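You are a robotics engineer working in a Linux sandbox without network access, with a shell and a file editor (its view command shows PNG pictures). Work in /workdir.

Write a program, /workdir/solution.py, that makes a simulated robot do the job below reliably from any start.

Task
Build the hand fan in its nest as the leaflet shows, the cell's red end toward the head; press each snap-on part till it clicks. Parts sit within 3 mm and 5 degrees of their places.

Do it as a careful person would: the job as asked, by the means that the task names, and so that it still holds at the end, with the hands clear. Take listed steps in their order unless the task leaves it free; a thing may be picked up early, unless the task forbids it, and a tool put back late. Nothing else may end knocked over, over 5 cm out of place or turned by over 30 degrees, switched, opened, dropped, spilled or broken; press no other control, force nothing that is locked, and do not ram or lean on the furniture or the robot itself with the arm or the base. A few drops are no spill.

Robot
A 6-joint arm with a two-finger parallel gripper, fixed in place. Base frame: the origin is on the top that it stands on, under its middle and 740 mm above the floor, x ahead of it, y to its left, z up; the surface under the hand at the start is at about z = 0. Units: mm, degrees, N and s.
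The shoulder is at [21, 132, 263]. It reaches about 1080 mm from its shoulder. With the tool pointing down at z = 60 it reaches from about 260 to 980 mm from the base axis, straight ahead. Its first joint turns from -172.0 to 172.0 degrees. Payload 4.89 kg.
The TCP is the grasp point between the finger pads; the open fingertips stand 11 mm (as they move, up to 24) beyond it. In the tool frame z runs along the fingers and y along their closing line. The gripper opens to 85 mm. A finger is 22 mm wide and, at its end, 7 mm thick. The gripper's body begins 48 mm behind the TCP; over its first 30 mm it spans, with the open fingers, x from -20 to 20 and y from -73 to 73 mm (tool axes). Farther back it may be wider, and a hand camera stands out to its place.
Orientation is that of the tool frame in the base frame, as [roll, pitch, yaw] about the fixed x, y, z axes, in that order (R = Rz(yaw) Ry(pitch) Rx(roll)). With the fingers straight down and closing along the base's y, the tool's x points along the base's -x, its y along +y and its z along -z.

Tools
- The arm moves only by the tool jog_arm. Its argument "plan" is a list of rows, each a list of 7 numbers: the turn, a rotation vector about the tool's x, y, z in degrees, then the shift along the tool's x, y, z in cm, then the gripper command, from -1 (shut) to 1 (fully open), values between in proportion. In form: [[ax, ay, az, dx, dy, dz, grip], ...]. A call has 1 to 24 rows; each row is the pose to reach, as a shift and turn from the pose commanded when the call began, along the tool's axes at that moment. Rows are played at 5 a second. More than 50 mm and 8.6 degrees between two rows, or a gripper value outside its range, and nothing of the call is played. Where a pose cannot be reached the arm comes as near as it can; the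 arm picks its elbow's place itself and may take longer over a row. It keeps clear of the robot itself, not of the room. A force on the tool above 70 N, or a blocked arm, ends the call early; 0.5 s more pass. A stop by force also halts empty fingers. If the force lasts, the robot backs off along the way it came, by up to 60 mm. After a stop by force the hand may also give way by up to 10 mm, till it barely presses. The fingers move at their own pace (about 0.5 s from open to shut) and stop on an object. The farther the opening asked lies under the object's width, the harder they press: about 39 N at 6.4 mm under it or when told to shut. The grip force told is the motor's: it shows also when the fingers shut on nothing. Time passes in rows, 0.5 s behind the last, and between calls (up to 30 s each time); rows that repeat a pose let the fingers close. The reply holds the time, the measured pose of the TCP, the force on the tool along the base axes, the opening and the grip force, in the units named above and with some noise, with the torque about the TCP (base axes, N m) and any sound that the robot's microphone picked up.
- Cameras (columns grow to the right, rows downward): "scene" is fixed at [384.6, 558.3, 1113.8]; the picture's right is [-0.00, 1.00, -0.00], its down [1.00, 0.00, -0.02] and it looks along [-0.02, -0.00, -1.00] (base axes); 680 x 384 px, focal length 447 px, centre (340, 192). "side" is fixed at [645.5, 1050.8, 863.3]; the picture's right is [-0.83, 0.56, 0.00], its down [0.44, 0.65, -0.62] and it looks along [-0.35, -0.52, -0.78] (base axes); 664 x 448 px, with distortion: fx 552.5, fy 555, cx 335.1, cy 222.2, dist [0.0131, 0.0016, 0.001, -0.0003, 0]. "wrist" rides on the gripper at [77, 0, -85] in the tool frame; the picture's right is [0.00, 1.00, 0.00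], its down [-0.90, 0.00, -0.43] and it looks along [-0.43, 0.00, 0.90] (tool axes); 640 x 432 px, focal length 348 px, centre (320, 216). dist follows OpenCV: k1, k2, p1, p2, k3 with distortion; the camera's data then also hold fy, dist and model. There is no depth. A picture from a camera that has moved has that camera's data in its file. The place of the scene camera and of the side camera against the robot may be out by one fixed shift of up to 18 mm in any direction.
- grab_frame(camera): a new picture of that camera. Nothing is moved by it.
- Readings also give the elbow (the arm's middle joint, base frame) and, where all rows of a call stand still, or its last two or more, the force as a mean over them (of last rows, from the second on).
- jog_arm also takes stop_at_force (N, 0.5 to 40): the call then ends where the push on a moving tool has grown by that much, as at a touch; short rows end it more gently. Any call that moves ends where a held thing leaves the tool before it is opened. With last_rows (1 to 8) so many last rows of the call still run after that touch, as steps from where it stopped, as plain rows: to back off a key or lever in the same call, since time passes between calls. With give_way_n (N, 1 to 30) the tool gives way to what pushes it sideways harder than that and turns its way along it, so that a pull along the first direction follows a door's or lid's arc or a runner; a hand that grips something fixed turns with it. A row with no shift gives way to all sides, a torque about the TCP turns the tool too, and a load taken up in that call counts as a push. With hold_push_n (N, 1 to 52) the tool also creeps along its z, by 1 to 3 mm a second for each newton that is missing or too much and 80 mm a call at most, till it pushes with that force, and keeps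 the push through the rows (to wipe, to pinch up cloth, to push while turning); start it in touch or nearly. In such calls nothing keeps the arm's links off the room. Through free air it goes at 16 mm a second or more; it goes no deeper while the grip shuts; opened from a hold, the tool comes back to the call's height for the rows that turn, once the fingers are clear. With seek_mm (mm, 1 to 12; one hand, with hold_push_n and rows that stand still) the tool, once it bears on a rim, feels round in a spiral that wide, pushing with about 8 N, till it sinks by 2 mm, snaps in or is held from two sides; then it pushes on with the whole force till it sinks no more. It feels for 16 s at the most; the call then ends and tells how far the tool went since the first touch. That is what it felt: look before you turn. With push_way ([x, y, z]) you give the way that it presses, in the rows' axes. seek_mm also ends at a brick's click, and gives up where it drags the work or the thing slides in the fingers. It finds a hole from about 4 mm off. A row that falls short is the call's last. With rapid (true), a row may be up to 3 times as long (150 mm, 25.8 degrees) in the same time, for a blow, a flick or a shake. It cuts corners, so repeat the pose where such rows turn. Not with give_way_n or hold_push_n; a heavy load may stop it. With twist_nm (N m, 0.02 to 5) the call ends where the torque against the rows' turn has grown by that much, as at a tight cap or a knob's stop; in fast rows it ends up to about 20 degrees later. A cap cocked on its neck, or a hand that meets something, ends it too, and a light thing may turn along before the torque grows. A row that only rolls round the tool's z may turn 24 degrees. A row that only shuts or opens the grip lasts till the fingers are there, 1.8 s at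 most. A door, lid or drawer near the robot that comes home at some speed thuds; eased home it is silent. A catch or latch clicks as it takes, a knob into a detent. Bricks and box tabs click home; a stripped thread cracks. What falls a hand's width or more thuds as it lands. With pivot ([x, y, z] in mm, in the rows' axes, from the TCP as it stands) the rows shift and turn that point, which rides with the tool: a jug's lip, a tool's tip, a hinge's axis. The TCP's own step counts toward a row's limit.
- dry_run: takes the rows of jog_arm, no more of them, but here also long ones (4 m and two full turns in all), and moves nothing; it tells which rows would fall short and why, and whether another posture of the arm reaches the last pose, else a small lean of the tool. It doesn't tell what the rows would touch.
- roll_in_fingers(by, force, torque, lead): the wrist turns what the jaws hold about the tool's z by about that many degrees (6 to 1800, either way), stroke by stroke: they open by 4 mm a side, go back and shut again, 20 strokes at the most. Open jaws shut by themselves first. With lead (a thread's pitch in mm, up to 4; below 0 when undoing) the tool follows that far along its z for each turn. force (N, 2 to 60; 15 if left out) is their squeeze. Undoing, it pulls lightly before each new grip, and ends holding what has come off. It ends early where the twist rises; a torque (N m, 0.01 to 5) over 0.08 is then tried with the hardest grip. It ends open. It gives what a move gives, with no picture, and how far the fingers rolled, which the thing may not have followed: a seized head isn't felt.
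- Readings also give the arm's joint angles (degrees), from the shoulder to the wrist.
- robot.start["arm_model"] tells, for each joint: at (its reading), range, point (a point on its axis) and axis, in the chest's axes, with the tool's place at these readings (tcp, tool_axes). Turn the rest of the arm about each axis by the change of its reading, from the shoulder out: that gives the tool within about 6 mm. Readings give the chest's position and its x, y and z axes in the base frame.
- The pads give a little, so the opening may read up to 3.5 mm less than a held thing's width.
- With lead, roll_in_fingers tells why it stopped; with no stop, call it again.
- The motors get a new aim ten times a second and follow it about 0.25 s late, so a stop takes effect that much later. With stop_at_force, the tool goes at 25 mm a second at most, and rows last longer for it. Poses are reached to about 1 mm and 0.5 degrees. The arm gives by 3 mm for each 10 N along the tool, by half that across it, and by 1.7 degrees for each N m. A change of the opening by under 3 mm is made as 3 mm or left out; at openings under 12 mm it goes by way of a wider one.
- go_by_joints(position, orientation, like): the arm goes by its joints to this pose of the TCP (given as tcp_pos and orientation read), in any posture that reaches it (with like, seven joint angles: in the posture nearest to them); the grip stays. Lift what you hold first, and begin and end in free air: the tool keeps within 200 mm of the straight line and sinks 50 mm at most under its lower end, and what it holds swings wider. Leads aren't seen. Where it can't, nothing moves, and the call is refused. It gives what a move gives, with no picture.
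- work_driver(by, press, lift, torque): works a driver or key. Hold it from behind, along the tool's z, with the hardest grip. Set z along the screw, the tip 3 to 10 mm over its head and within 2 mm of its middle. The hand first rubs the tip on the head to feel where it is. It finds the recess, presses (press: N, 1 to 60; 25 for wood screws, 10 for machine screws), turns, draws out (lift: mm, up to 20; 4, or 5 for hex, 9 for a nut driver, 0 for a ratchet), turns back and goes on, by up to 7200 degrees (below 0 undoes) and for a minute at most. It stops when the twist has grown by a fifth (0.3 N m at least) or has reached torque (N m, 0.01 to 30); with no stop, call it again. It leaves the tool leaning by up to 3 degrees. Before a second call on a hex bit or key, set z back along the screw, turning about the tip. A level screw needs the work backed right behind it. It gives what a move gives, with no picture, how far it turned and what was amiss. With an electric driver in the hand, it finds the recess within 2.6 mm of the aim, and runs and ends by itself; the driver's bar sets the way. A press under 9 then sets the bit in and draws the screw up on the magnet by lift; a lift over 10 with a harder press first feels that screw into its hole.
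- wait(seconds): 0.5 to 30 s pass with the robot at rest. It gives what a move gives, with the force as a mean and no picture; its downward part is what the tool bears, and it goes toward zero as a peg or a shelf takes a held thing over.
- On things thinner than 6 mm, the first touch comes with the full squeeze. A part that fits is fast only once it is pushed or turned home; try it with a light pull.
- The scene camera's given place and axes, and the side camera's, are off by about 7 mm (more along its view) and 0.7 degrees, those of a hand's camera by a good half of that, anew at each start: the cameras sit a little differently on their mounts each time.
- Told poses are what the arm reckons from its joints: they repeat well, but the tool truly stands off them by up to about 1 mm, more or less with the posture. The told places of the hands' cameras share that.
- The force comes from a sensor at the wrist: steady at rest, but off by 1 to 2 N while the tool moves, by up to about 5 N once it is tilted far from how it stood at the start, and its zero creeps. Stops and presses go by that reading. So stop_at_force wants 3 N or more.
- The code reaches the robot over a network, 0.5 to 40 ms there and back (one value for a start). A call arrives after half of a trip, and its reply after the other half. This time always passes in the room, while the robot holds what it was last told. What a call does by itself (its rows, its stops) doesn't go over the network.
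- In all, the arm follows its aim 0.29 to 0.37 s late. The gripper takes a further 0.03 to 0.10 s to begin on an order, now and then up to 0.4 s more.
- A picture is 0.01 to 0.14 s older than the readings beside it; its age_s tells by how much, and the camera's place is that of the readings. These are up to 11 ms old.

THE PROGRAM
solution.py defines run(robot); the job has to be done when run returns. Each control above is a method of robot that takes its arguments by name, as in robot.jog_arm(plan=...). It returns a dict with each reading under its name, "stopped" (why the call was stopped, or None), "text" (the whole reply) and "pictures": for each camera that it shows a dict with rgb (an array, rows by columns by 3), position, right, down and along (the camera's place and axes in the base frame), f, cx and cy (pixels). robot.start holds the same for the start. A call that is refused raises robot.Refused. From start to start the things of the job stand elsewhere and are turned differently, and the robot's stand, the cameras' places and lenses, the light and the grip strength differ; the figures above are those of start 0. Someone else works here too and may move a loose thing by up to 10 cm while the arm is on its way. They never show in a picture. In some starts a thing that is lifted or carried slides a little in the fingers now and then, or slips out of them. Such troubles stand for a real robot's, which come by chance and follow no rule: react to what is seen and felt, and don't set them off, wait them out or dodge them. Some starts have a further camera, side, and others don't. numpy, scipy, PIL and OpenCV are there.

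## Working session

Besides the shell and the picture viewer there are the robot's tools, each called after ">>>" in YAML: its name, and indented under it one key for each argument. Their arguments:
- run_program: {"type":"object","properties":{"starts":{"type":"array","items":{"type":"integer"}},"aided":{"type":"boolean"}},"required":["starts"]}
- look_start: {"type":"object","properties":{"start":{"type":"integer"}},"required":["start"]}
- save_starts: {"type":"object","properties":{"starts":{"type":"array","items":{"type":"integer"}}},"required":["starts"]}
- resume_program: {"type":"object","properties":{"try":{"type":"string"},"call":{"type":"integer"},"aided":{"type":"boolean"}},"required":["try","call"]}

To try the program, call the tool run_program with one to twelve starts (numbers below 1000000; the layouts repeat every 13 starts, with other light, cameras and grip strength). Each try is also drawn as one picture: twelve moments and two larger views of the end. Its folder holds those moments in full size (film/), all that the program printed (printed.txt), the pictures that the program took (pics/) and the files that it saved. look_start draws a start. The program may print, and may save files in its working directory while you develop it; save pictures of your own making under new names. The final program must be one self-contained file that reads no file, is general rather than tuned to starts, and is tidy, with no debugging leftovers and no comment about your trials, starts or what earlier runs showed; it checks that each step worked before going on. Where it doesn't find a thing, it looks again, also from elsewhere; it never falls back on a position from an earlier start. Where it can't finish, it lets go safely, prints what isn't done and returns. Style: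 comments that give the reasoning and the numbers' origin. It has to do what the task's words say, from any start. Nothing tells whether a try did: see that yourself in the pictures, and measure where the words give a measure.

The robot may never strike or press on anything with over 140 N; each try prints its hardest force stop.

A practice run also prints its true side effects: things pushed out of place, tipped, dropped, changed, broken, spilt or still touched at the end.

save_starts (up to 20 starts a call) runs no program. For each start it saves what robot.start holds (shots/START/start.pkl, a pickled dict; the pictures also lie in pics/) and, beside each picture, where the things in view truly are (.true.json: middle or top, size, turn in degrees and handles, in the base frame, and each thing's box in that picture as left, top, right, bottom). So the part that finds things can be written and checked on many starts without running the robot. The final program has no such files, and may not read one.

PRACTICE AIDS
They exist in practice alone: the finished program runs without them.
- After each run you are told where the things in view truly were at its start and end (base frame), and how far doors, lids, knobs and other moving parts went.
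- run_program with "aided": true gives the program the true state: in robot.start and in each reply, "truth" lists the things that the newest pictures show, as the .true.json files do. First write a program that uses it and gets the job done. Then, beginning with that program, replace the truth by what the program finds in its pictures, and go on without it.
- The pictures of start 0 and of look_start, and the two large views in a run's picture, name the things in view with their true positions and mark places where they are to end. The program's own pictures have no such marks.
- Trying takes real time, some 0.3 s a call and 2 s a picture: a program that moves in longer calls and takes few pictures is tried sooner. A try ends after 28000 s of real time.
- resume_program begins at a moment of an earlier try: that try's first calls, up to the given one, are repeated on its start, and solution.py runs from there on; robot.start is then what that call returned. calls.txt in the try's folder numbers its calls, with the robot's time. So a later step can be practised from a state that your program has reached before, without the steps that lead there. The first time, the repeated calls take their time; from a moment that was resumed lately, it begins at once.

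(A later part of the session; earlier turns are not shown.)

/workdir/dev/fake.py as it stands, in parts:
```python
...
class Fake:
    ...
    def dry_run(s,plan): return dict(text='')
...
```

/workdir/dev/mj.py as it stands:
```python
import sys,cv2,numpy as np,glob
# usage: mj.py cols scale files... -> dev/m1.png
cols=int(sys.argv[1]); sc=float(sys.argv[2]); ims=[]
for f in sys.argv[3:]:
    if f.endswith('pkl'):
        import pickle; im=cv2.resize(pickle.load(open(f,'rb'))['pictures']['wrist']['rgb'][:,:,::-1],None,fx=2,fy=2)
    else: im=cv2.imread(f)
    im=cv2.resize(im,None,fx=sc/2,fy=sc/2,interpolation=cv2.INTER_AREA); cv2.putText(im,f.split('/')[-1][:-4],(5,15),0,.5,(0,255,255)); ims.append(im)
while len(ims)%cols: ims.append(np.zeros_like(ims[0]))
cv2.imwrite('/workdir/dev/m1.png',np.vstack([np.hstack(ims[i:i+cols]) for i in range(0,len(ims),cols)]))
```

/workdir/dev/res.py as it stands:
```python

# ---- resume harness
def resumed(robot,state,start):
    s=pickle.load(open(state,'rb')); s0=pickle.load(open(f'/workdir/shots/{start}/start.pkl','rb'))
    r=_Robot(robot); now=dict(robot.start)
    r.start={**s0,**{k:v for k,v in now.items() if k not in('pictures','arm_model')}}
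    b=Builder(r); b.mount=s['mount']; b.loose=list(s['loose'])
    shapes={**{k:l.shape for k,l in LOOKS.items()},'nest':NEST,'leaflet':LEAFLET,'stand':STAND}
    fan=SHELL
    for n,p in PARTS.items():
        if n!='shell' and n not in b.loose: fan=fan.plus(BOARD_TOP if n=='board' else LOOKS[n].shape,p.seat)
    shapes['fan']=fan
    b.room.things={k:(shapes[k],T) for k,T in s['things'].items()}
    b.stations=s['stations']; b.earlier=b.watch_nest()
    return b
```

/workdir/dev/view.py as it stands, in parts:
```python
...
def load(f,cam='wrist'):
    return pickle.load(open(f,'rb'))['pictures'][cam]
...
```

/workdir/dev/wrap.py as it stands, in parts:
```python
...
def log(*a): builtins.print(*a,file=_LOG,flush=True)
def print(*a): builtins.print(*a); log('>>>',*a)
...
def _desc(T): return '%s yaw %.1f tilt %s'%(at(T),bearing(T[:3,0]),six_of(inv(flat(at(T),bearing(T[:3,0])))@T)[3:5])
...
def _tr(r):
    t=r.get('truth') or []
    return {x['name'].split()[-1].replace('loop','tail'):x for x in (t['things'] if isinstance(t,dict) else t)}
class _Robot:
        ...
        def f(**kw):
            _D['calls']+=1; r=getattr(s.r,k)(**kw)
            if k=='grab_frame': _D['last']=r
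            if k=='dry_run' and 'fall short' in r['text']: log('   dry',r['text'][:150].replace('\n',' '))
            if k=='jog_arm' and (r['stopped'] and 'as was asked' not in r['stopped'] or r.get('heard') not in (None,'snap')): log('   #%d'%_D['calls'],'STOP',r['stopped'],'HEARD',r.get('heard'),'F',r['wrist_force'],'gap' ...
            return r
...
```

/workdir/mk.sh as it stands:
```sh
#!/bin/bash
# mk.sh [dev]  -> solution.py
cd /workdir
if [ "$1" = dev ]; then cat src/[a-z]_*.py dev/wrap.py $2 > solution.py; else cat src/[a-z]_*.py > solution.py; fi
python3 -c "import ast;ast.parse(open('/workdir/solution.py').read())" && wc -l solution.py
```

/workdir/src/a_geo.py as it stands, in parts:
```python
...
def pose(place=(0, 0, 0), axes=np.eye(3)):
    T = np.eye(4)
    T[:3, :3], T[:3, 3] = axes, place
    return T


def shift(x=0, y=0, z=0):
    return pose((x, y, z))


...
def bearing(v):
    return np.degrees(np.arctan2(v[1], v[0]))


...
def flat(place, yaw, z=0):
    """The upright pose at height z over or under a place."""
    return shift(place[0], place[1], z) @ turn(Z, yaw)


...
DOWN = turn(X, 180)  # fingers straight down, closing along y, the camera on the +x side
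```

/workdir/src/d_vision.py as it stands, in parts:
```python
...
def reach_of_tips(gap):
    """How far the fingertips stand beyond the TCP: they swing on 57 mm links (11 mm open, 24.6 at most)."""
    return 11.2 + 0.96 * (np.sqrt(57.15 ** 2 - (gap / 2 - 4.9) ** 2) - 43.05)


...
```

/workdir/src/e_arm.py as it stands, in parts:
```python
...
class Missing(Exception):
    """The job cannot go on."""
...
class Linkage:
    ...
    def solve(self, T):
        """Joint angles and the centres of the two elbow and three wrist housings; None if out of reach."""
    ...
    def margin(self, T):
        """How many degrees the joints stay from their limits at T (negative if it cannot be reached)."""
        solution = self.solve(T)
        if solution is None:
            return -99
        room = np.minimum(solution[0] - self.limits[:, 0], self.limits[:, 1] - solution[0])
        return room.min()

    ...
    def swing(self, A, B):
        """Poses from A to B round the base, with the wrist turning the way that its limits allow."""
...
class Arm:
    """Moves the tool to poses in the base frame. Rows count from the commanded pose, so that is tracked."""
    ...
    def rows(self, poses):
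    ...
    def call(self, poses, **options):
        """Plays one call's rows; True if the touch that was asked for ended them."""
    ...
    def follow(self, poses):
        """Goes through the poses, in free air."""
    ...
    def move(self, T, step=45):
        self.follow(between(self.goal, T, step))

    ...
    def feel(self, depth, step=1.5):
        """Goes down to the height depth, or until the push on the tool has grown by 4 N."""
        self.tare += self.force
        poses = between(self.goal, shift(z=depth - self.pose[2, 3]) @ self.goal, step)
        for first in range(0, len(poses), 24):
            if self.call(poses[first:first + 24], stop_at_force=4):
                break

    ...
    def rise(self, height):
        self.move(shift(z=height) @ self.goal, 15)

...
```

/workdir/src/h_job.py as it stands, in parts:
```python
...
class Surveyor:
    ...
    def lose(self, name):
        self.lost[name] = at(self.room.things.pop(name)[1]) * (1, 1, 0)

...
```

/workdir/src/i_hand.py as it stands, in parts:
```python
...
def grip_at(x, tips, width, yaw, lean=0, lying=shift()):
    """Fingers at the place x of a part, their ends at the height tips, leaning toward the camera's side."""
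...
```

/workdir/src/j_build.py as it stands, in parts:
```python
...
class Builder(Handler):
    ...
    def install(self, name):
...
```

View /workdir/dev/m1.png

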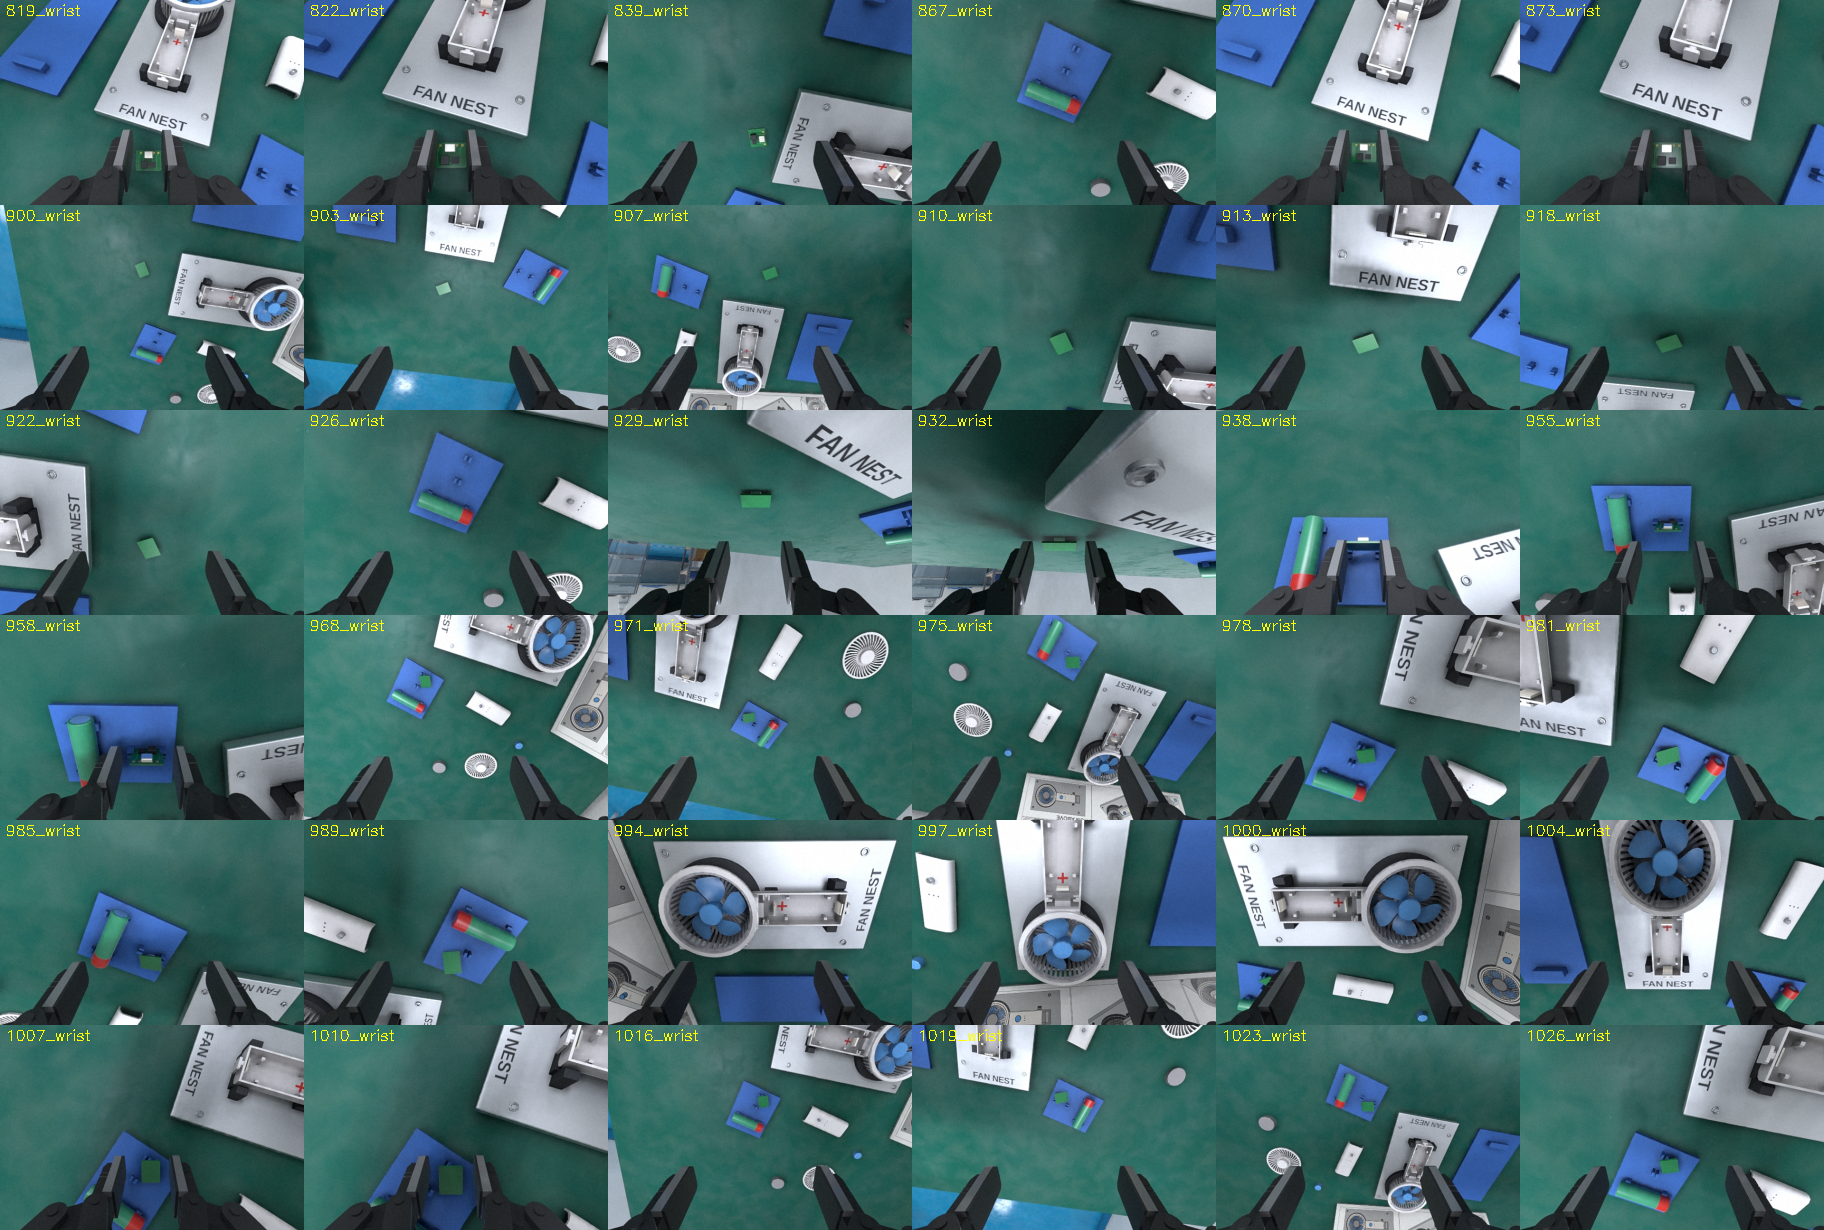

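```bash
cd /workdir; cat > dev/x7.py <<'E'
def run(robot):
    r=_Robot(robot); s0=pickle.load(open('/workdir/shots/3/start.pkl','rb'))
    r.start={**s0,**{k:v for k,v in robot.start.items() if k not in('pictures','arm_model')}}
    arm=Arm(r); arm.opening=40
    def truth():
        x=_tr(r.grab_frame(camera='wrist')).get('board'); return x
    def safe(f,*a):
        try: f(*a)
        except Trouble as t: log('     trouble',str(t)[:60])
    x=truth(); log(x)
    first=True
    for rep in range(3):
      for tips,under in ((None,10),(2.2,10),(0.6,10),(2.2,3),(0.6,3),(3.2,10)):
        if tips is None and not first: continue
        if not first:
            arm.opening=40; safe(arm.rise,30); x=truth()
            if not x or abs(x['tilt']-95)>4: log('board now',x); return
            yaw=(x['yaw']+90-bearing(arm.goal[:3,0])+90)%180-90+bearing(arm.goal[:3,0])
            G=flat(x['centre'],yaw,tips+reach_of_tips(26))@DOWN
            arm.move(shift(z=20)@G); arm.feel(G[2,3],4)
        first=False
        z=arm.pose[2,3]
        safe(arm.grip,26-under); gap=arm.gap; f=arm.reading['grip_force']; F=arm.reading['wrist_force']
        safe(arm.rise,15); y=truth()
        log('tips',tips,'under',under,'z %.1f'%z,'gap',gap,arm.gap,'grip',f,'F',F,'before',x['centre'],x['yaw'],'after',y and (y['centre'],y['yaw'],y['tilt']))
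        safe(arm.move,shift(z=-14.5)@arm.goal); safe(arm.grip,40)
E
./mk.sh dev dev/x7.py
```

```text
1948 solution.py
```

>>> resume_program:
  try: "runs/043_start107"
  call: 372
  aided: true

```text
start 107: the program ran to its end; ended at 773 s after 8 calls; force stops 0; side effects: none; picture: runs/045_start107/film.png
truly, at the start (base frame, mm): rear shell middle [249.0, -405.0, 26.0], turned -40.0 degrees; circuit board middle [172.0, -837.0, 3.0], turned -90.0 degrees; fan motor middle [323.0, -218.0, 12.0], turned 59.0 degrees; small rotor middle [274.0, -110.0, 8.0], turned 131.0 degrees; battery cell middle [171.0, -677.0, 15.0], turned -104.0 degrees; handle cover middle [332.0, -647.0, 10.0], turned 74.0 degrees; speed knob middle [434.0, -714.0, 5.0], turned -39.0 degrees; tail loop middle [190.0, -144.0, 12.0], turned -155.0 degrees; front guard middle [372.0, -800.0, 6.0], turned 98.0 degrees; hub cap middle [273.0, -831.0, 5.0], turned -145.0 degrees; shell rest middle [301.0, -330.0, 8.0], turned -90.0 degrees; cell holder middle [177.0, -655.0, 7.0], turned -104.0 degrees
truly, at the end (base frame, mm): rear shell middle [332.0, -500.0, 33.0], turned -90.0 degrees; circuit board middle [101.0, -561.0, 3.0], turned 84.0 degrees; fan motor middle [380.0, -500.0, 29.0], turned -121.0 degrees; small rotor middle [381.0, -499.0, 41.0], turned -32.0 degrees; battery cell middle [171.0, -677.0, 15.0], turned -104.0 degrees; handle cover middle [332.0, -647.0, 10.0], turned 74.0 degrees; speed knob middle [434.0, -714.0, 5.0], turned -39.0 degrees; tail loop middle [190.0, -144.0, 12.0], turned -155.0 degrees; front guard middle [372.0, -800.0, 6.0], turned 98.0 degrees; hub cap middle [273.0, -831.0, 5.0], turned -145.0 degrees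; cell holder middle [177.0, -655.0, 7.0], turned -104.0 degrees; shell rest middle [301.0, -330.0, 8.0], turned -90.0 degrees
```

```bash
cd /workdir; cat $(ls -d runs/045*)/log.txt | cut -c1-230
```

```text
{'name': 'circuit board', 'centre': [99.0, -567.0, 3.0], 'size': [26.0, 6.0, 20.0], 'yaw': -93.0, 'tilt': 95, 'foot_top_z': [-1.0, 7.0]}
tips None under 10 z 26.7 gap 15.5 15.5 grip 0.0 F [-0.2, 0.3, -0.2] before [99.0, -567.0, 3.0] -93.0 after ([99.0, -568.0, 13.0], 77.0, 90)
board now {'name': 'circuit board', 'centre': [101.0, -561.0, 3.0], 'size': [26.0, 6.0, 20.0], 'yaw': 84.0, 'tilt': 90, 'foot_top_z': [0.0, 6.0]}
```

```bash
cd /workdir; cat > dev/x7.py <<'E'
TRIALS=[(0.3,10,dy) for dy in (0,1,-1,2,-2,0,1,-1,2,-2)]+[(1.2,10,dy) for dy in (0,1,-1,2,-2)]+[(2.2,10,dy) for dy in (0,1,-1,2,-2)]
def run(robot):
    r=_Robot(robot); s0=pickle.load(open('/workdir/shots/3/start.pkl','rb'))
    r.start={**s0,**{k:v for k,v in robot.start.items() if k not in('pictures','arm_model')}}
    arm=Arm(r); arm.opening=40
    def truth():
        x=_tr(r.grab_frame(camera='wrist')).get('board'); return x
    def safe(f,*a):
        try: f(*a)
        except Trouble as t: log('     trouble',str(t)[:60])
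    for tips,under,dy in TRIALS:
        arm.opening=40; safe(arm.rise,30); x=truth()
        if not x or abs(x['tilt']-95)>3: log('board now',x); return
        yaw=(x['yaw']+90-bearing(arm.goal[:3,0])+90)%180-90+bearing(arm.goal[:3,0])
        G=flat(x['centre'],yaw,tips+reach_of_tips(26))@shift(0,dy)@DOWN
        arm.move(shift(z=20)@G); arm.feel(G[2,3],4)
        z=arm.pose[2,3]
        safe(arm.grip,26-under); gap=arm.gap; f=arm.reading['grip_force']; F=arm.reading['wrist_force']
        safe(arm.rise,15); y=truth()
        log('tips',tips,'dy',dy,'z %.1f'%z,'gap',gap,arm.gap,'grip',f,'F',F,'before',x['centre'],x['yaw'],'after',y and (y['centre'],y['yaw'],y['tilt']))
        safe(arm.move,shift(z=-14.5)@arm.goal); safe(arm.grip,40)
E
./mk.sh dev dev/x7.py
```

```text
1943 solution.py
```

>>> resume_program:
  try: "runs/043_start107"
  call: 372
  aided: true

```text
start 107: the program ran to its end; ended at 920 s after 180 calls; force stops 0; side effects: none; picture: runs/046_start107/film.png
truly, at the start (base frame, mm): rear shell middle [249.0, -405.0, 26.0], turned -40.0 degrees; circuit board middle [172.0, -837.0, 3.0], turned -90.0 degrees; fan motor middle [323.0, -218.0, 12.0], turned 59.0 degrees; small rotor middle [274.0, -110.0, 8.0], turned 131.0 degrees; battery cell middle [171.0, -677.0, 15.0], turned -104.0 degrees; handle cover middle [332.0, -647.0, 10.0], turned 74.0 degrees; speed knob middle [434.0, -714.0, 5.0], turned -39.0 degrees; tail loop middle [190.0, -144.0, 12.0], turned -155.0 degrees; front guard middle [372.0, -800.0, 6.0], turned 98.0 degrees; hub cap middle [273.0, -831.0, 5.0], turned -145.0 degrees; shell rest middle [301.0, -330.0, 8.0], turned -90.0 degrees; cell holder middle [177.0, -655.0, 7.0], turned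 -104.0 degrees
truly, at the end (base frame, mm): rear shell middle [332.0, -500.0, 33.0], turned -90.0 degrees; circuit board middle [97.0, -570.0, 3.0], turned -94.0 degrees; small rotor middle [381.0, -499.0, 41.0], turned -32.0 degrees; battery cell middle [171.0, -677.0, 15.0], turned -104.0 degrees; handle cover middle [332.0, -647.0, 10.0], turned 74.0 degrees; speed knob middle [434.0, -714.0, 5.0], turned -39.0 degrees; tail loop middle [190.0, -144.0, 12.0], turned -155.0 degrees; front guard middle [372.0, -800.0, 6.0], turned 98.0 degrees; hub cap middle [273.0, -831.0, 5.0], turned -145.0 degrees; cell holder middle [177.0, -655.0, 7.0], turned -104.0 degrees; shell rest middle [301.0, -330.0, 8.0], turned -90.0 degrees
```

```bash
cd /workdir; cat $(ls -d runs/* | tail -1)/log.txt | cut -c1-230
```

```text
tips 0.3 dy 0 z 24.1 gap 25.9 25.9 grip 41.9 F [0.0, 0.4, 0.3] before [99.0, -567.0, 3.0] -93.0 after ([100.0, -567.0, 18.0], -93.0, 94)
tips 0.3 dy 1 z 24.6 gap 25.9 25.9 grip 42.4 F [0.1, 0.1, -0.5] before [99.0, -567.0, 3.0] -93.0 after ([100.0, -566.0, 18.0], -93.0, 95)
tips 0.3 dy -1 z 24.5 gap 25.9 25.9 grip 42.1 F [-0.6, 0.5, 0.0] before [99.0, -566.0, 3.0] -93.0 after ([99.0, -567.0, 18.0], -93.0, 94)
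tips 0.3 dy 2 z 24.4 gap 25.9 25.9 grip 42.3 F [-0.5, 0.4, -0.1] before [99.0, -567.0, 3.0] -93.0 after ([99.0, -565.0, 17.0], -93.0, 93)
tips 0.3 dy -2 z 24.5 gap 25.9 25.9 grip 42.7 F [-0.5, 0.0, -0.1] before [99.0, -565.0, 3.0] -93.0 after ([99.0, -567.0, 17.0], -93.0, 95)
tips 0.3 dy 0 z 24.3 gap 25.9 25.9 grip 42.0 F [-0.5, 0.3, -0.4] before [99.0, -567.0, 3.0] -93.0 after ([99.0, -567.0, 18.0], -93.0, 95)
tips 0.3 dy 1 z 24.4 gap 25.9 25.9 grip 42.1 F [-0.2, 0.1, -0.4] before [99.0, -567.0, 3.0] -91.0 after ([99.0, -566.0, 18.0], -91.0, 95)
tips 0.3 dy -1 z 24.6 gap 25.9 25.9 grip 42.7 F [-0.1, -0.1, 0.1] before [99.0, -566.0, 3.0] -91.0 after ([99.0, -567.0, 18.0], -91.0, 95)
tips 0.3 dy 2 z 24.7 gap 25.9 25.9 grip 42.2 F [0.0, 0.7, -0.3] before [99.0, -567.0, 3.0] -91.0 after ([99.0, -565.0, 18.0], -91.0, 93)
tips 0.3 dy -2 z 24.5 gap 25.9 25.9 grip 42.2 F [0.2, 0.1, -0.6] before [99.0, -565.0, 3.0] -91.0 after ([99.0, -567.0, 17.0], -92.0, 94)
tips 1.2 dy 0 z 25.7 gap 25.9 25.9 grip 42.5 F [-0.1, 0.1, -0.5] before [99.0, -567.0, 3.0] -92.0 after ([99.0, -567.0, 17.0], -92.0, 94)
tips 1.2 dy 1 z 25.3 gap 25.9 25.9 grip 41.9 F [-0.7, 0.1, -0.3] before [99.0, -567.0, 3.0] -92.0 after ([99.0, -566.0, 18.0], -92.0, 94)
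tips 1.2 dy -1 z 26.3 gap 25.9 25.9 grip 42.2 F [-0.4, -0.1, -0.4] before [99.0, -566.0, 3.0] -92.0 after ([99.0, -567.0, 18.0], -92.0, 94)
tips 1.2 dy 2 z 25.0 gap 25.9 25.9 grip 41.7 F [0.1, -0.1, -1.0] before [99.0, -567.0, 3.0] -92.0 after ([99.0, -565.0, 18.0], -91.0, 93)
tips 1.2 dy -2 z 25.8 gap 25.9 25.9 grip 41.9 F [-0.1, -0.1, -0.3] before [99.0, -565.0, 3.0] -94.0 after ([98.0, -567.0, 18.0], -95.0, 95)
tips 2.2 dy 0 z 25.9 gap 25.9 25.9 grip 42.3 F [-0.2, 0.0, -0.6] before [98.0, -567.0, 3.0] -95.0 after ([98.0, -567.0, 18.0], -95.0, 95)
tips 2.2 dy 1 z 27.2 gap 16.6 15.5 grip 1.5 F [-0.5, 1.0, 3.0] before [98.0, -567.0, 3.0] -95.0 after ([98.0, -569.0, 3.0], -95.0, 90)
tips 2.2 dy -1 z 26.8 gap 25.9 25.9 grip 42.2 F [-0.9, 0.4, -0.7] before [97.0, -569.0, 3.0] -95.0 after ([98.0, -570.0, 18.0], -94.0, 89)
tips 2.2 dy 2 z 26.4 gap 25.9 25.9 grip 42.6 F [0.0, 0.3, 0.2] before [97.0, -570.0, 3.0] -94.0 after ([97.0, -568.0, 18.0], -93.0, 93)
tips 2.2 dy -2 z 26.7 gap 25.9 25.9 grip 42.5 F [0.2, 0.4, -0.5] before [97.0, -568.0, 3.0] -94.0 after ([97.0, -570.0, 19.0], -93.0, 90)
```

```bash
cd /workdir
cat > dev/x8.py <<'E'
def run(robot):
    r=_Robot(robot); s0=pickle.load(open('/workdir/shots/3/start.pkl','rb'))
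    r.start={**s0,**{k:v for k,v in robot.start.items() if k not in('pictures','arm_model')}}
    arm=Arm(r); arm.opening=40; arm.rise(60)
    for place,yaw in (((60,-500),0),((150,-760),0),((150,-760),180)):
      for gap,lean in ((40,0),(26,0),(10,0),(26,40)):
        if lean and yaw==0 and place[0]==60: continue
        arm.opening=gap
        G=flat(place,yaw)@grip_at(0,0,gap,0,lean).tool
        if arm.linkage.margin(G)<2 or (lean and yaw==0): continue
        try:
            arm.follow(arm.linkage.swing(arm.goal,shift(z=70)@G)); arm.move(shift(z=4)@G); arm.call([arm.goal]); arm.tare+=arm.force; out=[]
            for k in range(9):
                arm.call([shift(z=-1)@arm.goal]); out.append('%.1f:%.0f'%(arm.pose[2,3]-G[2,3],arm.push))
                if arm.push>8: break
            log(place,yaw,gap,lean,' '.join(out)); arm.rise(70)
        except Trouble as t: log('trouble',t)
E
./mk.sh dev dev/x8.py; P=runs/043_start107/pics; python3 dev/mj.py 6 0.95 $(for n in 1026 1029 1033 1037 1055 1058 1065 1068 1073 1076 1080 1083 1086 1102 1105 1108 1111 1115 1118 1121 1124 1127 1130 1133 1136 1139 1142 1148 1154 1161; do echo $P/${n}_wrist.png; done)
```

```text
1939 solution.py
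```

>>> resume_program:
  try: "runs/043_start107"
  call: 372
  aided: true

```text
start 107: the program ran to its end; ended at 899 s after 129 calls; force stops 0; side effects: none; picture: runs/047_start107/film.png
truly, at the start (base frame, mm): rear shell middle [249.0, -405.0, 26.0], turned -40.0 degrees; circuit board middle [172.0, -837.0, 3.0], turned -90.0 degrees; fan motor middle [323.0, -218.0, 12.0], turned 59.0 degrees; small rotor middle [274.0, -110.0, 8.0], turned 131.0 degrees; battery cell middle [171.0, -677.0, 15.0], turned -104.0 degrees; handle cover middle [332.0, -647.0, 10.0], turned 74.0 degrees; speed knob middle [434.0, -714.0, 5.0], turned -39.0 degrees; tail loop middle [190.0, -144.0, 12.0], turned -155.0 degrees; front guard middle [372.0, -800.0, 6.0], turned 98.0 degrees; hub cap middle [273.0, -831.0, 5.0], turned -145.0 degrees; shell rest middle [301.0, -330.0, 8.0], turned -90.0 degrees; cell holder middle [177.0, -655.0, 7.0], turned -104.0 degrees
truly, at the end (base frame, mm): rear shell middle [332.0, -500.0, 33.0], turned -90.0 degrees; circuit board middle [99.0, -567.0, 3.0], turned -93.0 degrees; fan motor middle [380.0, -500.0, 29.0], turned -121.0 degrees; small rotor middle [381.0, -499.0, 41.0], turned -32.0 degrees; battery cell middle [171.0, -677.0, 15.0], turned -104.0 degrees; handle cover middle [332.0, -647.0, 10.0], turned 74.0 degrees; speed knob middle [434.0, -714.0, 5.0], turned -39.0 degrees; tail loop middle [190.0, -144.0, 12.0], turned -155.0 degrees; front guard middle [372.0, -800.0, 6.0], turned 98.0 degrees; hub cap middle [273.0, -831.0, 5.0], turned -145.0 degrees; cell holder middle [177.0, -655.0, 7.0], turned -104.0 degrees
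```

```bash
cd /workdir; cat $(ls -d runs/* | tail -1)/log.txt | cut -c1-230
```

```text
(60, -500) 0 40 0 3.3:0 2.3:0 1.3:0 0.2:-1 -0.6:1 -0.6:3 -0.7:6 -0.7:8
(60, -500) 0 26 0 3.2:0 1.9:0 1.1:0 0.0:0 -0.4:2 -0.5:3 -0.5:6 -0.5:9
(60, -500) 0 10 0 3.3:0 2.3:0 1.6:0 0.3:1 -0.6:1 -0.6:4 -0.6:6 -0.7:9
(150, -760) 0 40 0 2.5:0 1.7:-0 0.7:0 -0.6:0 -0.7:-0 -0.8:2 -0.8:4 -0.8:6 -0.9:8
(150, -760) 0 26 0 3.0:0 1.7:0 0.8:0 -0.2:0 -0.5:2 -0.5:3 -0.5:5 -0.5:7 -0.5:9
(150, -760) 0 10 0 2.8:-0 1.8:0 0.6:-0 -0.3:-0 -0.7:2 -0.7:2 -0.7:4 -0.7:7 -0.7:8
(150, -760) 180 40 0 3.1:-0 1.9:-0 1.0:-0 -0.1:-0 -0.7:1 -0.7:3 -0.7:5 -0.7:7 -0.8:9
(150, -760) 180 26 0 2.9:0 2.8:-0 0.9:0 -0.2:0 -0.7:2 -0.7:3 -0.7:5 -0.7:7 -0.7:9
(150, -760) 180 10 0 3.2:-0 2.1:-0 1.1:-1 0.1:-0 -0.4:1 -0.4:2 -0.4:5 -0.4:7 -0.4:9
(150, -760) 180 26 40 3.3:-0 2.3:-0 1.3:-0 0.2:-0 -0.3:1 -0.3:3 -0.3:6 -0.3:8 -0.4:10
```

View /workdir/dev/m1.png

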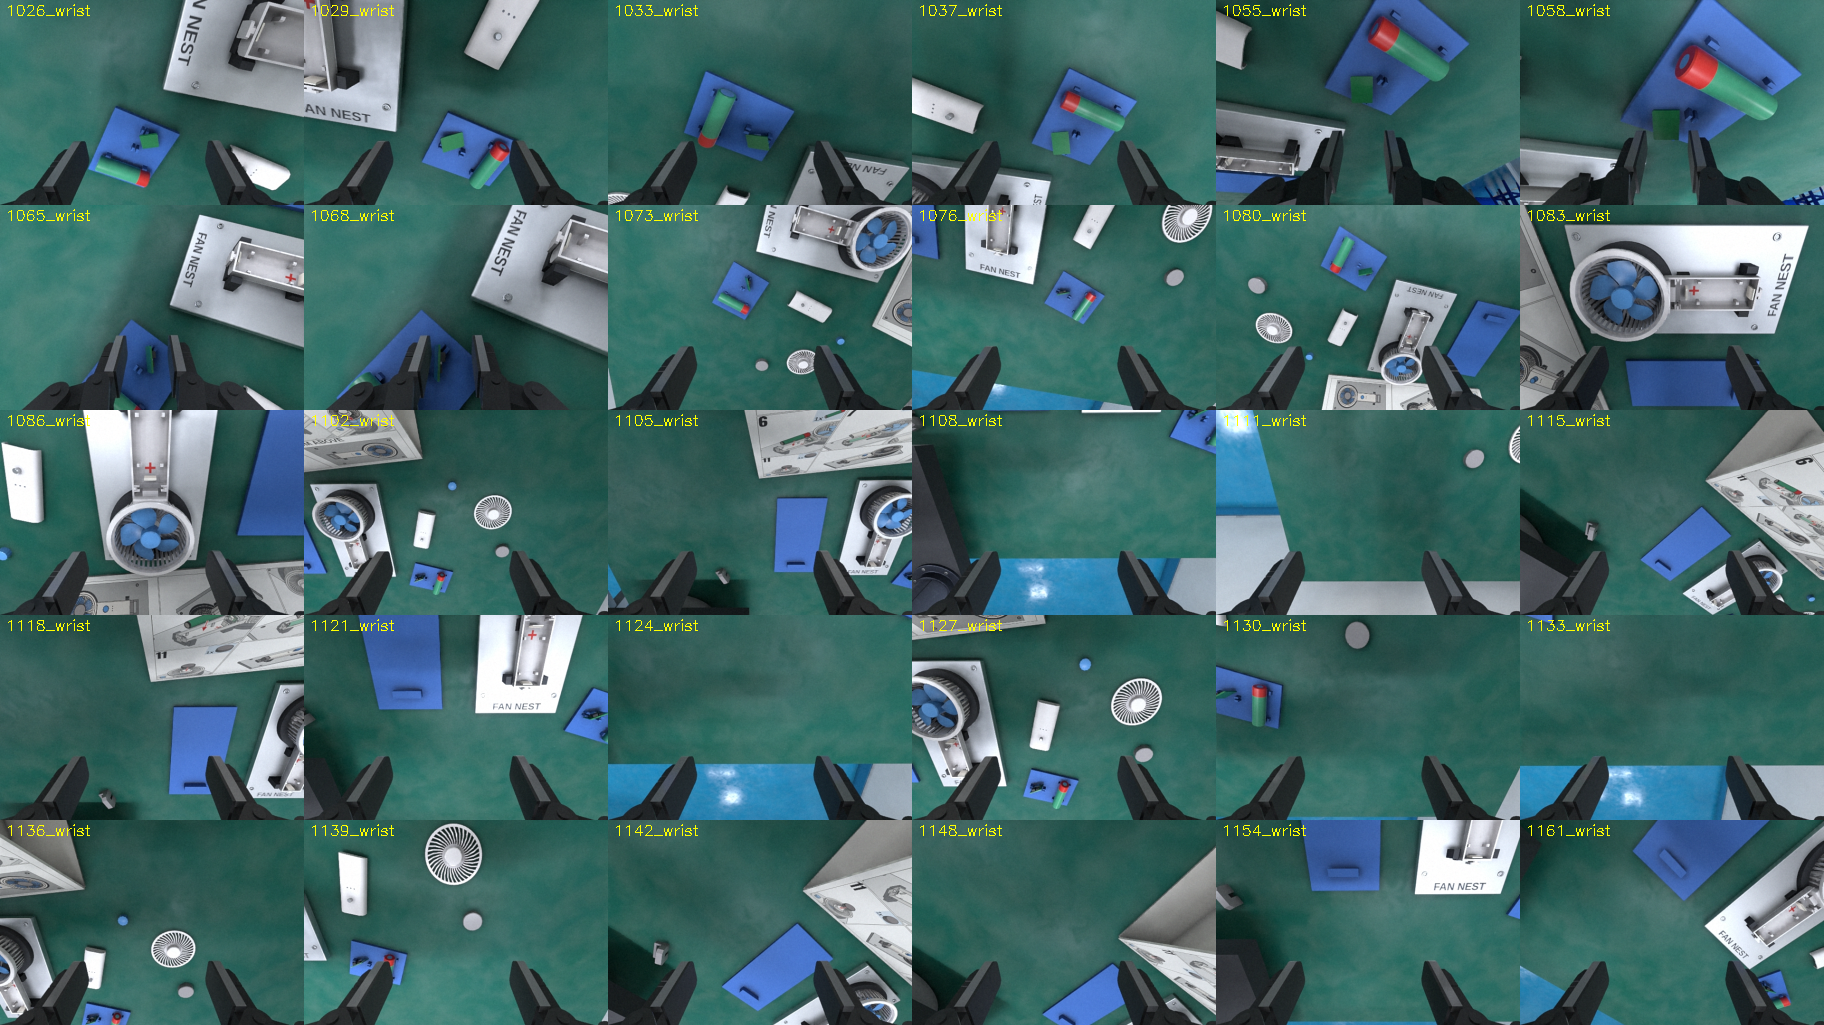

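```bash
cd /workdir
sed -n 458,470p runs/043_start107/calls.txt | tr '\n' ';'; cat > dev/x9.py <<'E'
def run(robot):
    try:
        b=resumed(robot,'/workdir/runs/044_start107/state_board.pk',3)
        b.lose('board'); b.lost['board']=np.array([99.,-551,0])
        adv=b.advance; cnt=[0]
        def a(name):
            cnt[0]+=1
            if cnt[0]>3: raise Missing('too many rounds')
            return adv(name)
        b.advance=a
        acc=b.arm.accepts
        def accepts(poses):
            ok=acc(poses)
            if not ok:
                log('   refused: end',_desc(poses[-1]),'joints',b.arm.linkage.solve(poses[-1])[0],'n',len(poses))
                log(b.robot.dry_run(plan=b.arm.rows([poses[k] for k in np.unique(np.linspace(len(poses) - 1, 0, 24).round().astype(int))]))['text'][:900])
            return ok
        b.arm.accepts=accepts
        b.install('board')
    except Exception: log(traceback.format_exc()); print('CRASH',traceback.format_exc()[-200:])
E
./mk.sh dev "dev/res.py dev/x9.py"
```

```text
458 1015.7 s jog_arm;459 1016.0 s grab_frame;460 1016.6 s dry_run;461 1016.9 s dry_run;462 1017.2 s dry_run;463 1017.8 s dry_run;464 1018.1 s dry_run;465 1018.4 s dry_run;466 1019.3 s dry_run;467 1025.0 s jog_arm;468 1025.2 s grab_frame;469 1026.5 s jog_arm;470 1029.2 s jog_arm;1957 solution.py
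```

>>> resume_program:
  try: "runs/043_start107"
  call: 459
  aided: true

```text
start 107: the program ran to its end; ended at 1183 s after 122 calls; force stops 0; side effects: none; picture: runs/048_start107/film.png
truly, at the start (base frame, mm): rear shell middle [249.0, -405.0, 26.0], turned -40.0 degrees; circuit board middle [172.0, -837.0, 3.0], turned -90.0 degrees; fan motor middle [323.0, -218.0, 12.0], turned 59.0 degrees; small rotor middle [274.0, -110.0, 8.0], turned 131.0 degrees; battery cell middle [171.0, -677.0, 15.0], turned -104.0 degrees; handle cover middle [332.0, -647.0, 10.0], turned 74.0 degrees; speed knob middle [434.0, -714.0, 5.0], turned -39.0 degrees; tail loop middle [190.0, -144.0, 12.0], turned -155.0 degrees; front guard middle [372.0, -800.0, 6.0], turned 98.0 degrees; hub cap middle [273.0, -831.0, 5.0], turned -145.0 degrees; shell rest middle [301.0, -330.0, 8.0], turned -90.0 degrees; cell holder middle [177.0, -655.0, 7.0], turned -104.0 degrees
truly, at the end (base frame, mm): rear shell middle [332.0, -500.0, 33.0], turned -90.0 degrees; circuit board middle [92.0, -563.0, 3.0], turned -138.0 degrees; small rotor middle [381.0, -499.0, 41.0], turned -32.0 degrees; battery cell middle [171.0, -677.0, 15.0], turned -104.0 degrees; handle cover middle [332.0, -647.0, 10.0], turned 74.0 degrees; speed knob middle [434.0, -714.0, 5.0], turned -39.0 degrees; tail loop middle [190.0, -144.0, 12.0], turned -155.0 degrees; front guard middle [372.0, -800.0, 6.0], turned 98.0 degrees; hub cap middle [273.0, -831.0, 5.0], turned -145.0 degrees; cell holder middle [177.0, -655.0, 7.0], turned -104.0 degrees; shell rest middle [301.0, -330.0, 8.0], turned -90.0 degrees
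CRASH        ~~~~~~~~~~~~^^^^^^
  File "solution.py", line 1945, in a
    if cnt[0]>3: raise Missing('too many rounds')
                 ^^^^^^^^^^^^^^^^^^^^^^^^^^^^^^^^
<run_path>.Missing: too many rounds
```

```bash
cd /workdir; grep -v "^   fit" $(ls -d runs/* | tail -1)/log.txt | cut -c1-700 | head -40
```

```text
== board call 13 t 1034.5 MB 139
  FALLEN board ['008', '009', '010', '011'] at [  95.4 -555.3    4. ] tilt 85 sup 0.61 true [95.0, -555.0, 3.0] 95 29s
   dry would fall short: row 9, 10, 11, 12, 13 (row 9: the arm would meet the robot's body; short by 19.0 mm and 7.0 degrees; another posture of the arm reac
   refused: end [  84.85 -543.68   26.6 ] yaw 132.0 tilt [169.14  -0.  ] joints [-118.42   42.6   132.95  191.25   52.72  -65.12] n 13
   dry would fall short: row 9, 10, 11, 12, 13 (row 9: the arm would meet the robot's body; short by 19.0 mm and 7.0 degrees; another posture of the arm reac
would fall short: row 9, 10, 11, 12, 13 (row 9: the arm would meet the robot's body; short by 19.0 mm and 7.0 degrees; another posture of the arm reaches the last pose)
   dry would fall short: row 9, 10, 11, 12, 13 (row 9: the arm would meet the robot's body; short by 19.0 mm and 7.0 degrees; another posture of the arm reac
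   refused: end [  84.85 -543.68   26.6 ] yaw 132.0 tilt [169.14  -0.  ] joints [-118.42   42.6   132.95  191.25   52.72  -65.12] n 13
   dry would fall short: row 9, 10, 11, 12, 13 (row 9: the arm would meet the robot's body; short by 19.0 mm and 7.0 degrees; another posture of the arm reac
would fall short: row 9, 10, 11, 12, 13 (row 9: the arm would meet the robot's body; short by 19.0 mm and 7.0 degrees; another posture of the arm reaches the last pose)
   dry would fall short: row 10, 11, 12, 13, 14, 15 (row 10: the arm would meet the robot's body; short by 19.0 mm and 7.0 degrees; another posture of the ar
   refused: end [  84.85 -543.68   26.6 ] yaw 132.0 tilt [169.14  -0.  ] joints [-118.42   42.6   132.95  191.25   52.72  -65.12] n 15
   dry would fall short: row 10, 11, 12, 13, 14, 15 (row 10: the arm would meet the robot's body; short by 19.0 mm and 7.0 degrees; another posture of the ar
would fall short: row 10, 11, 12, 13, 14, 15 (row 10: the arm would meet the robot's body; short by 19.0 mm and 7.0 degrees; another posture of the arm reaches the last pose)
   dry would fall short: row 8, 9, 10, 11, 12 (row 8: the arm would meet the robot's body; short by 9.0 mm and 3.0 degrees; another posture of the arm reache
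   refused: end [  85.82 -544.75   27.12] yaw 132.0 tilt [171.67  -0.  ] joints [-116.1    40.08  131.74  186.44   57.84  -63.88] n 12
   dry would fall short: row 8, 9, 10, 11, 12 (row 8: the arm would meet the robot's body; short by 9.0 mm and 3.0 degrees; another posture of the arm reache
would fall short: row 8, 9, 10, 11, 12 (row 8: the arm would meet the robot's body; short by 9.0 mm and 3.0 degrees; another posture of the arm reaches the last pose)
   dry would fall short: row 8, 9, 10, 11, 12 (row 8: the arm would meet the robot's body; short by 9.0 mm and 3.0 degrees; another posture of the arm reache
   refused: end [  85.82 -544.75   27.12] yaw 132.0 tilt [171.67  -0.  ] joints [-116.1    40.08  131.74  186.44   57.84  -63.88] n 12
   dry would fall short: row 8, 9, 10, 11, 12 (row 8: the arm would meet the robot's body; short by 9.0 mm and 3.0 degrees; another posture of the arm reache
would fall short: row 8, 9, 10, 11, 12 (row 8: the arm would meet the robot's body; short by 9.0 mm and 3.0 degrees; another posture of the arm reaches the last pose)
   dry would fall short: row 9, 10, 11, 12, 13, 14 (row 9: the arm would meet the robot's body; short by 9.0 mm and 3.0 degrees; another posture of the arm r
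   refused: end [  85.82 -544.75   27.12] yaw 132.0 tilt [171.67  -0.  ] joints [-116.1    40.08  131.74  186.44   57.84  -63.88] n 14
   dry would fall short: row 9, 10, 11, 12, 13, 14 (row 9: the arm would meet the robot's body; short by 9.0 mm and 3.0 degrees; another posture of the arm r
would fall short: row 9, 10, 11, 12, 13, 14 (row 9: the arm would meet the robot's body; short by 9.0 mm and 3.0 degrees; another posture of the arm reaches the last pose)
  take board False False gap 85.3 call 53
  take board True lean 0 w 26 gap 25.9 call 61
  put aside [  90.68 -562.32   61.4 ]
   dry would fall short: row 9, 10, 11, 12, 13 (row 9: the arm would meet the robot's body; short by 18.0 mm and 6.0 degrees; another posture of the arm reac
   refused: end [  80.46 -550.77   26.6 ] yaw 131.5 tilt [169.14  -0.  ] joints [-118.42   42.83  131.86  190.78   52.87  -64.47] n 13
   dry would fall short: row 9, 10, 11, 12, 13 (row 9: the arm would meet the robot's body; short by 18.0 mm and 6.0 degrees; another posture of the arm reac
would fall short: row 9, 10, 11, 12, 13 (row 9: the arm would meet the robot's body; short by 18.0 mm and 6.0 degrees; another posture of the arm reaches the last pose)
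   dry would fall short: row 9, 10, 11, 12, 13 (row 9: the arm would meet the robot's body; short by 18.0 mm and 6.0 degrees; another posture of the arm reac
   refused: end [  80.46 -550.77   26.6 ] yaw 131.5 tilt [169.14  -0.  ] joints [-118.42   42.83  131.86  190.78   52.87  -64.47] n 13
   dry would fall short: row 9, 10, 11, 12, 13 (row 9: the arm would meet the robot's body; short by 18.0 mm and 6.0 degrees; another posture of the arm reac
would fall short: row 9, 10, 11, 12, 13 (row 9: the arm would meet the robot's body; short by 18.0 mm and 6.0 degrees; another posture of the arm reaches the last pose)
   dry would fall short: row 10, 11, 12, 13, 14, 15 (row 10: the arm would meet the robot's body; short by 18.0 mm and 6.0 degrees; another posture of the ar
   refused: end [  80.46 -550.77   26.6 ] yaw 131.5 tilt [169.14  -0.  ] joints [-118.42   42.83  131.86  190.78   52.87  -64.47] n 15
   dry would fall short: row 10, 11, 12, 13, 14, 15 (row 10: the arm would meet the robot's body; short by 18.0 mm and 6.0 degrees; another posture of the ar
```

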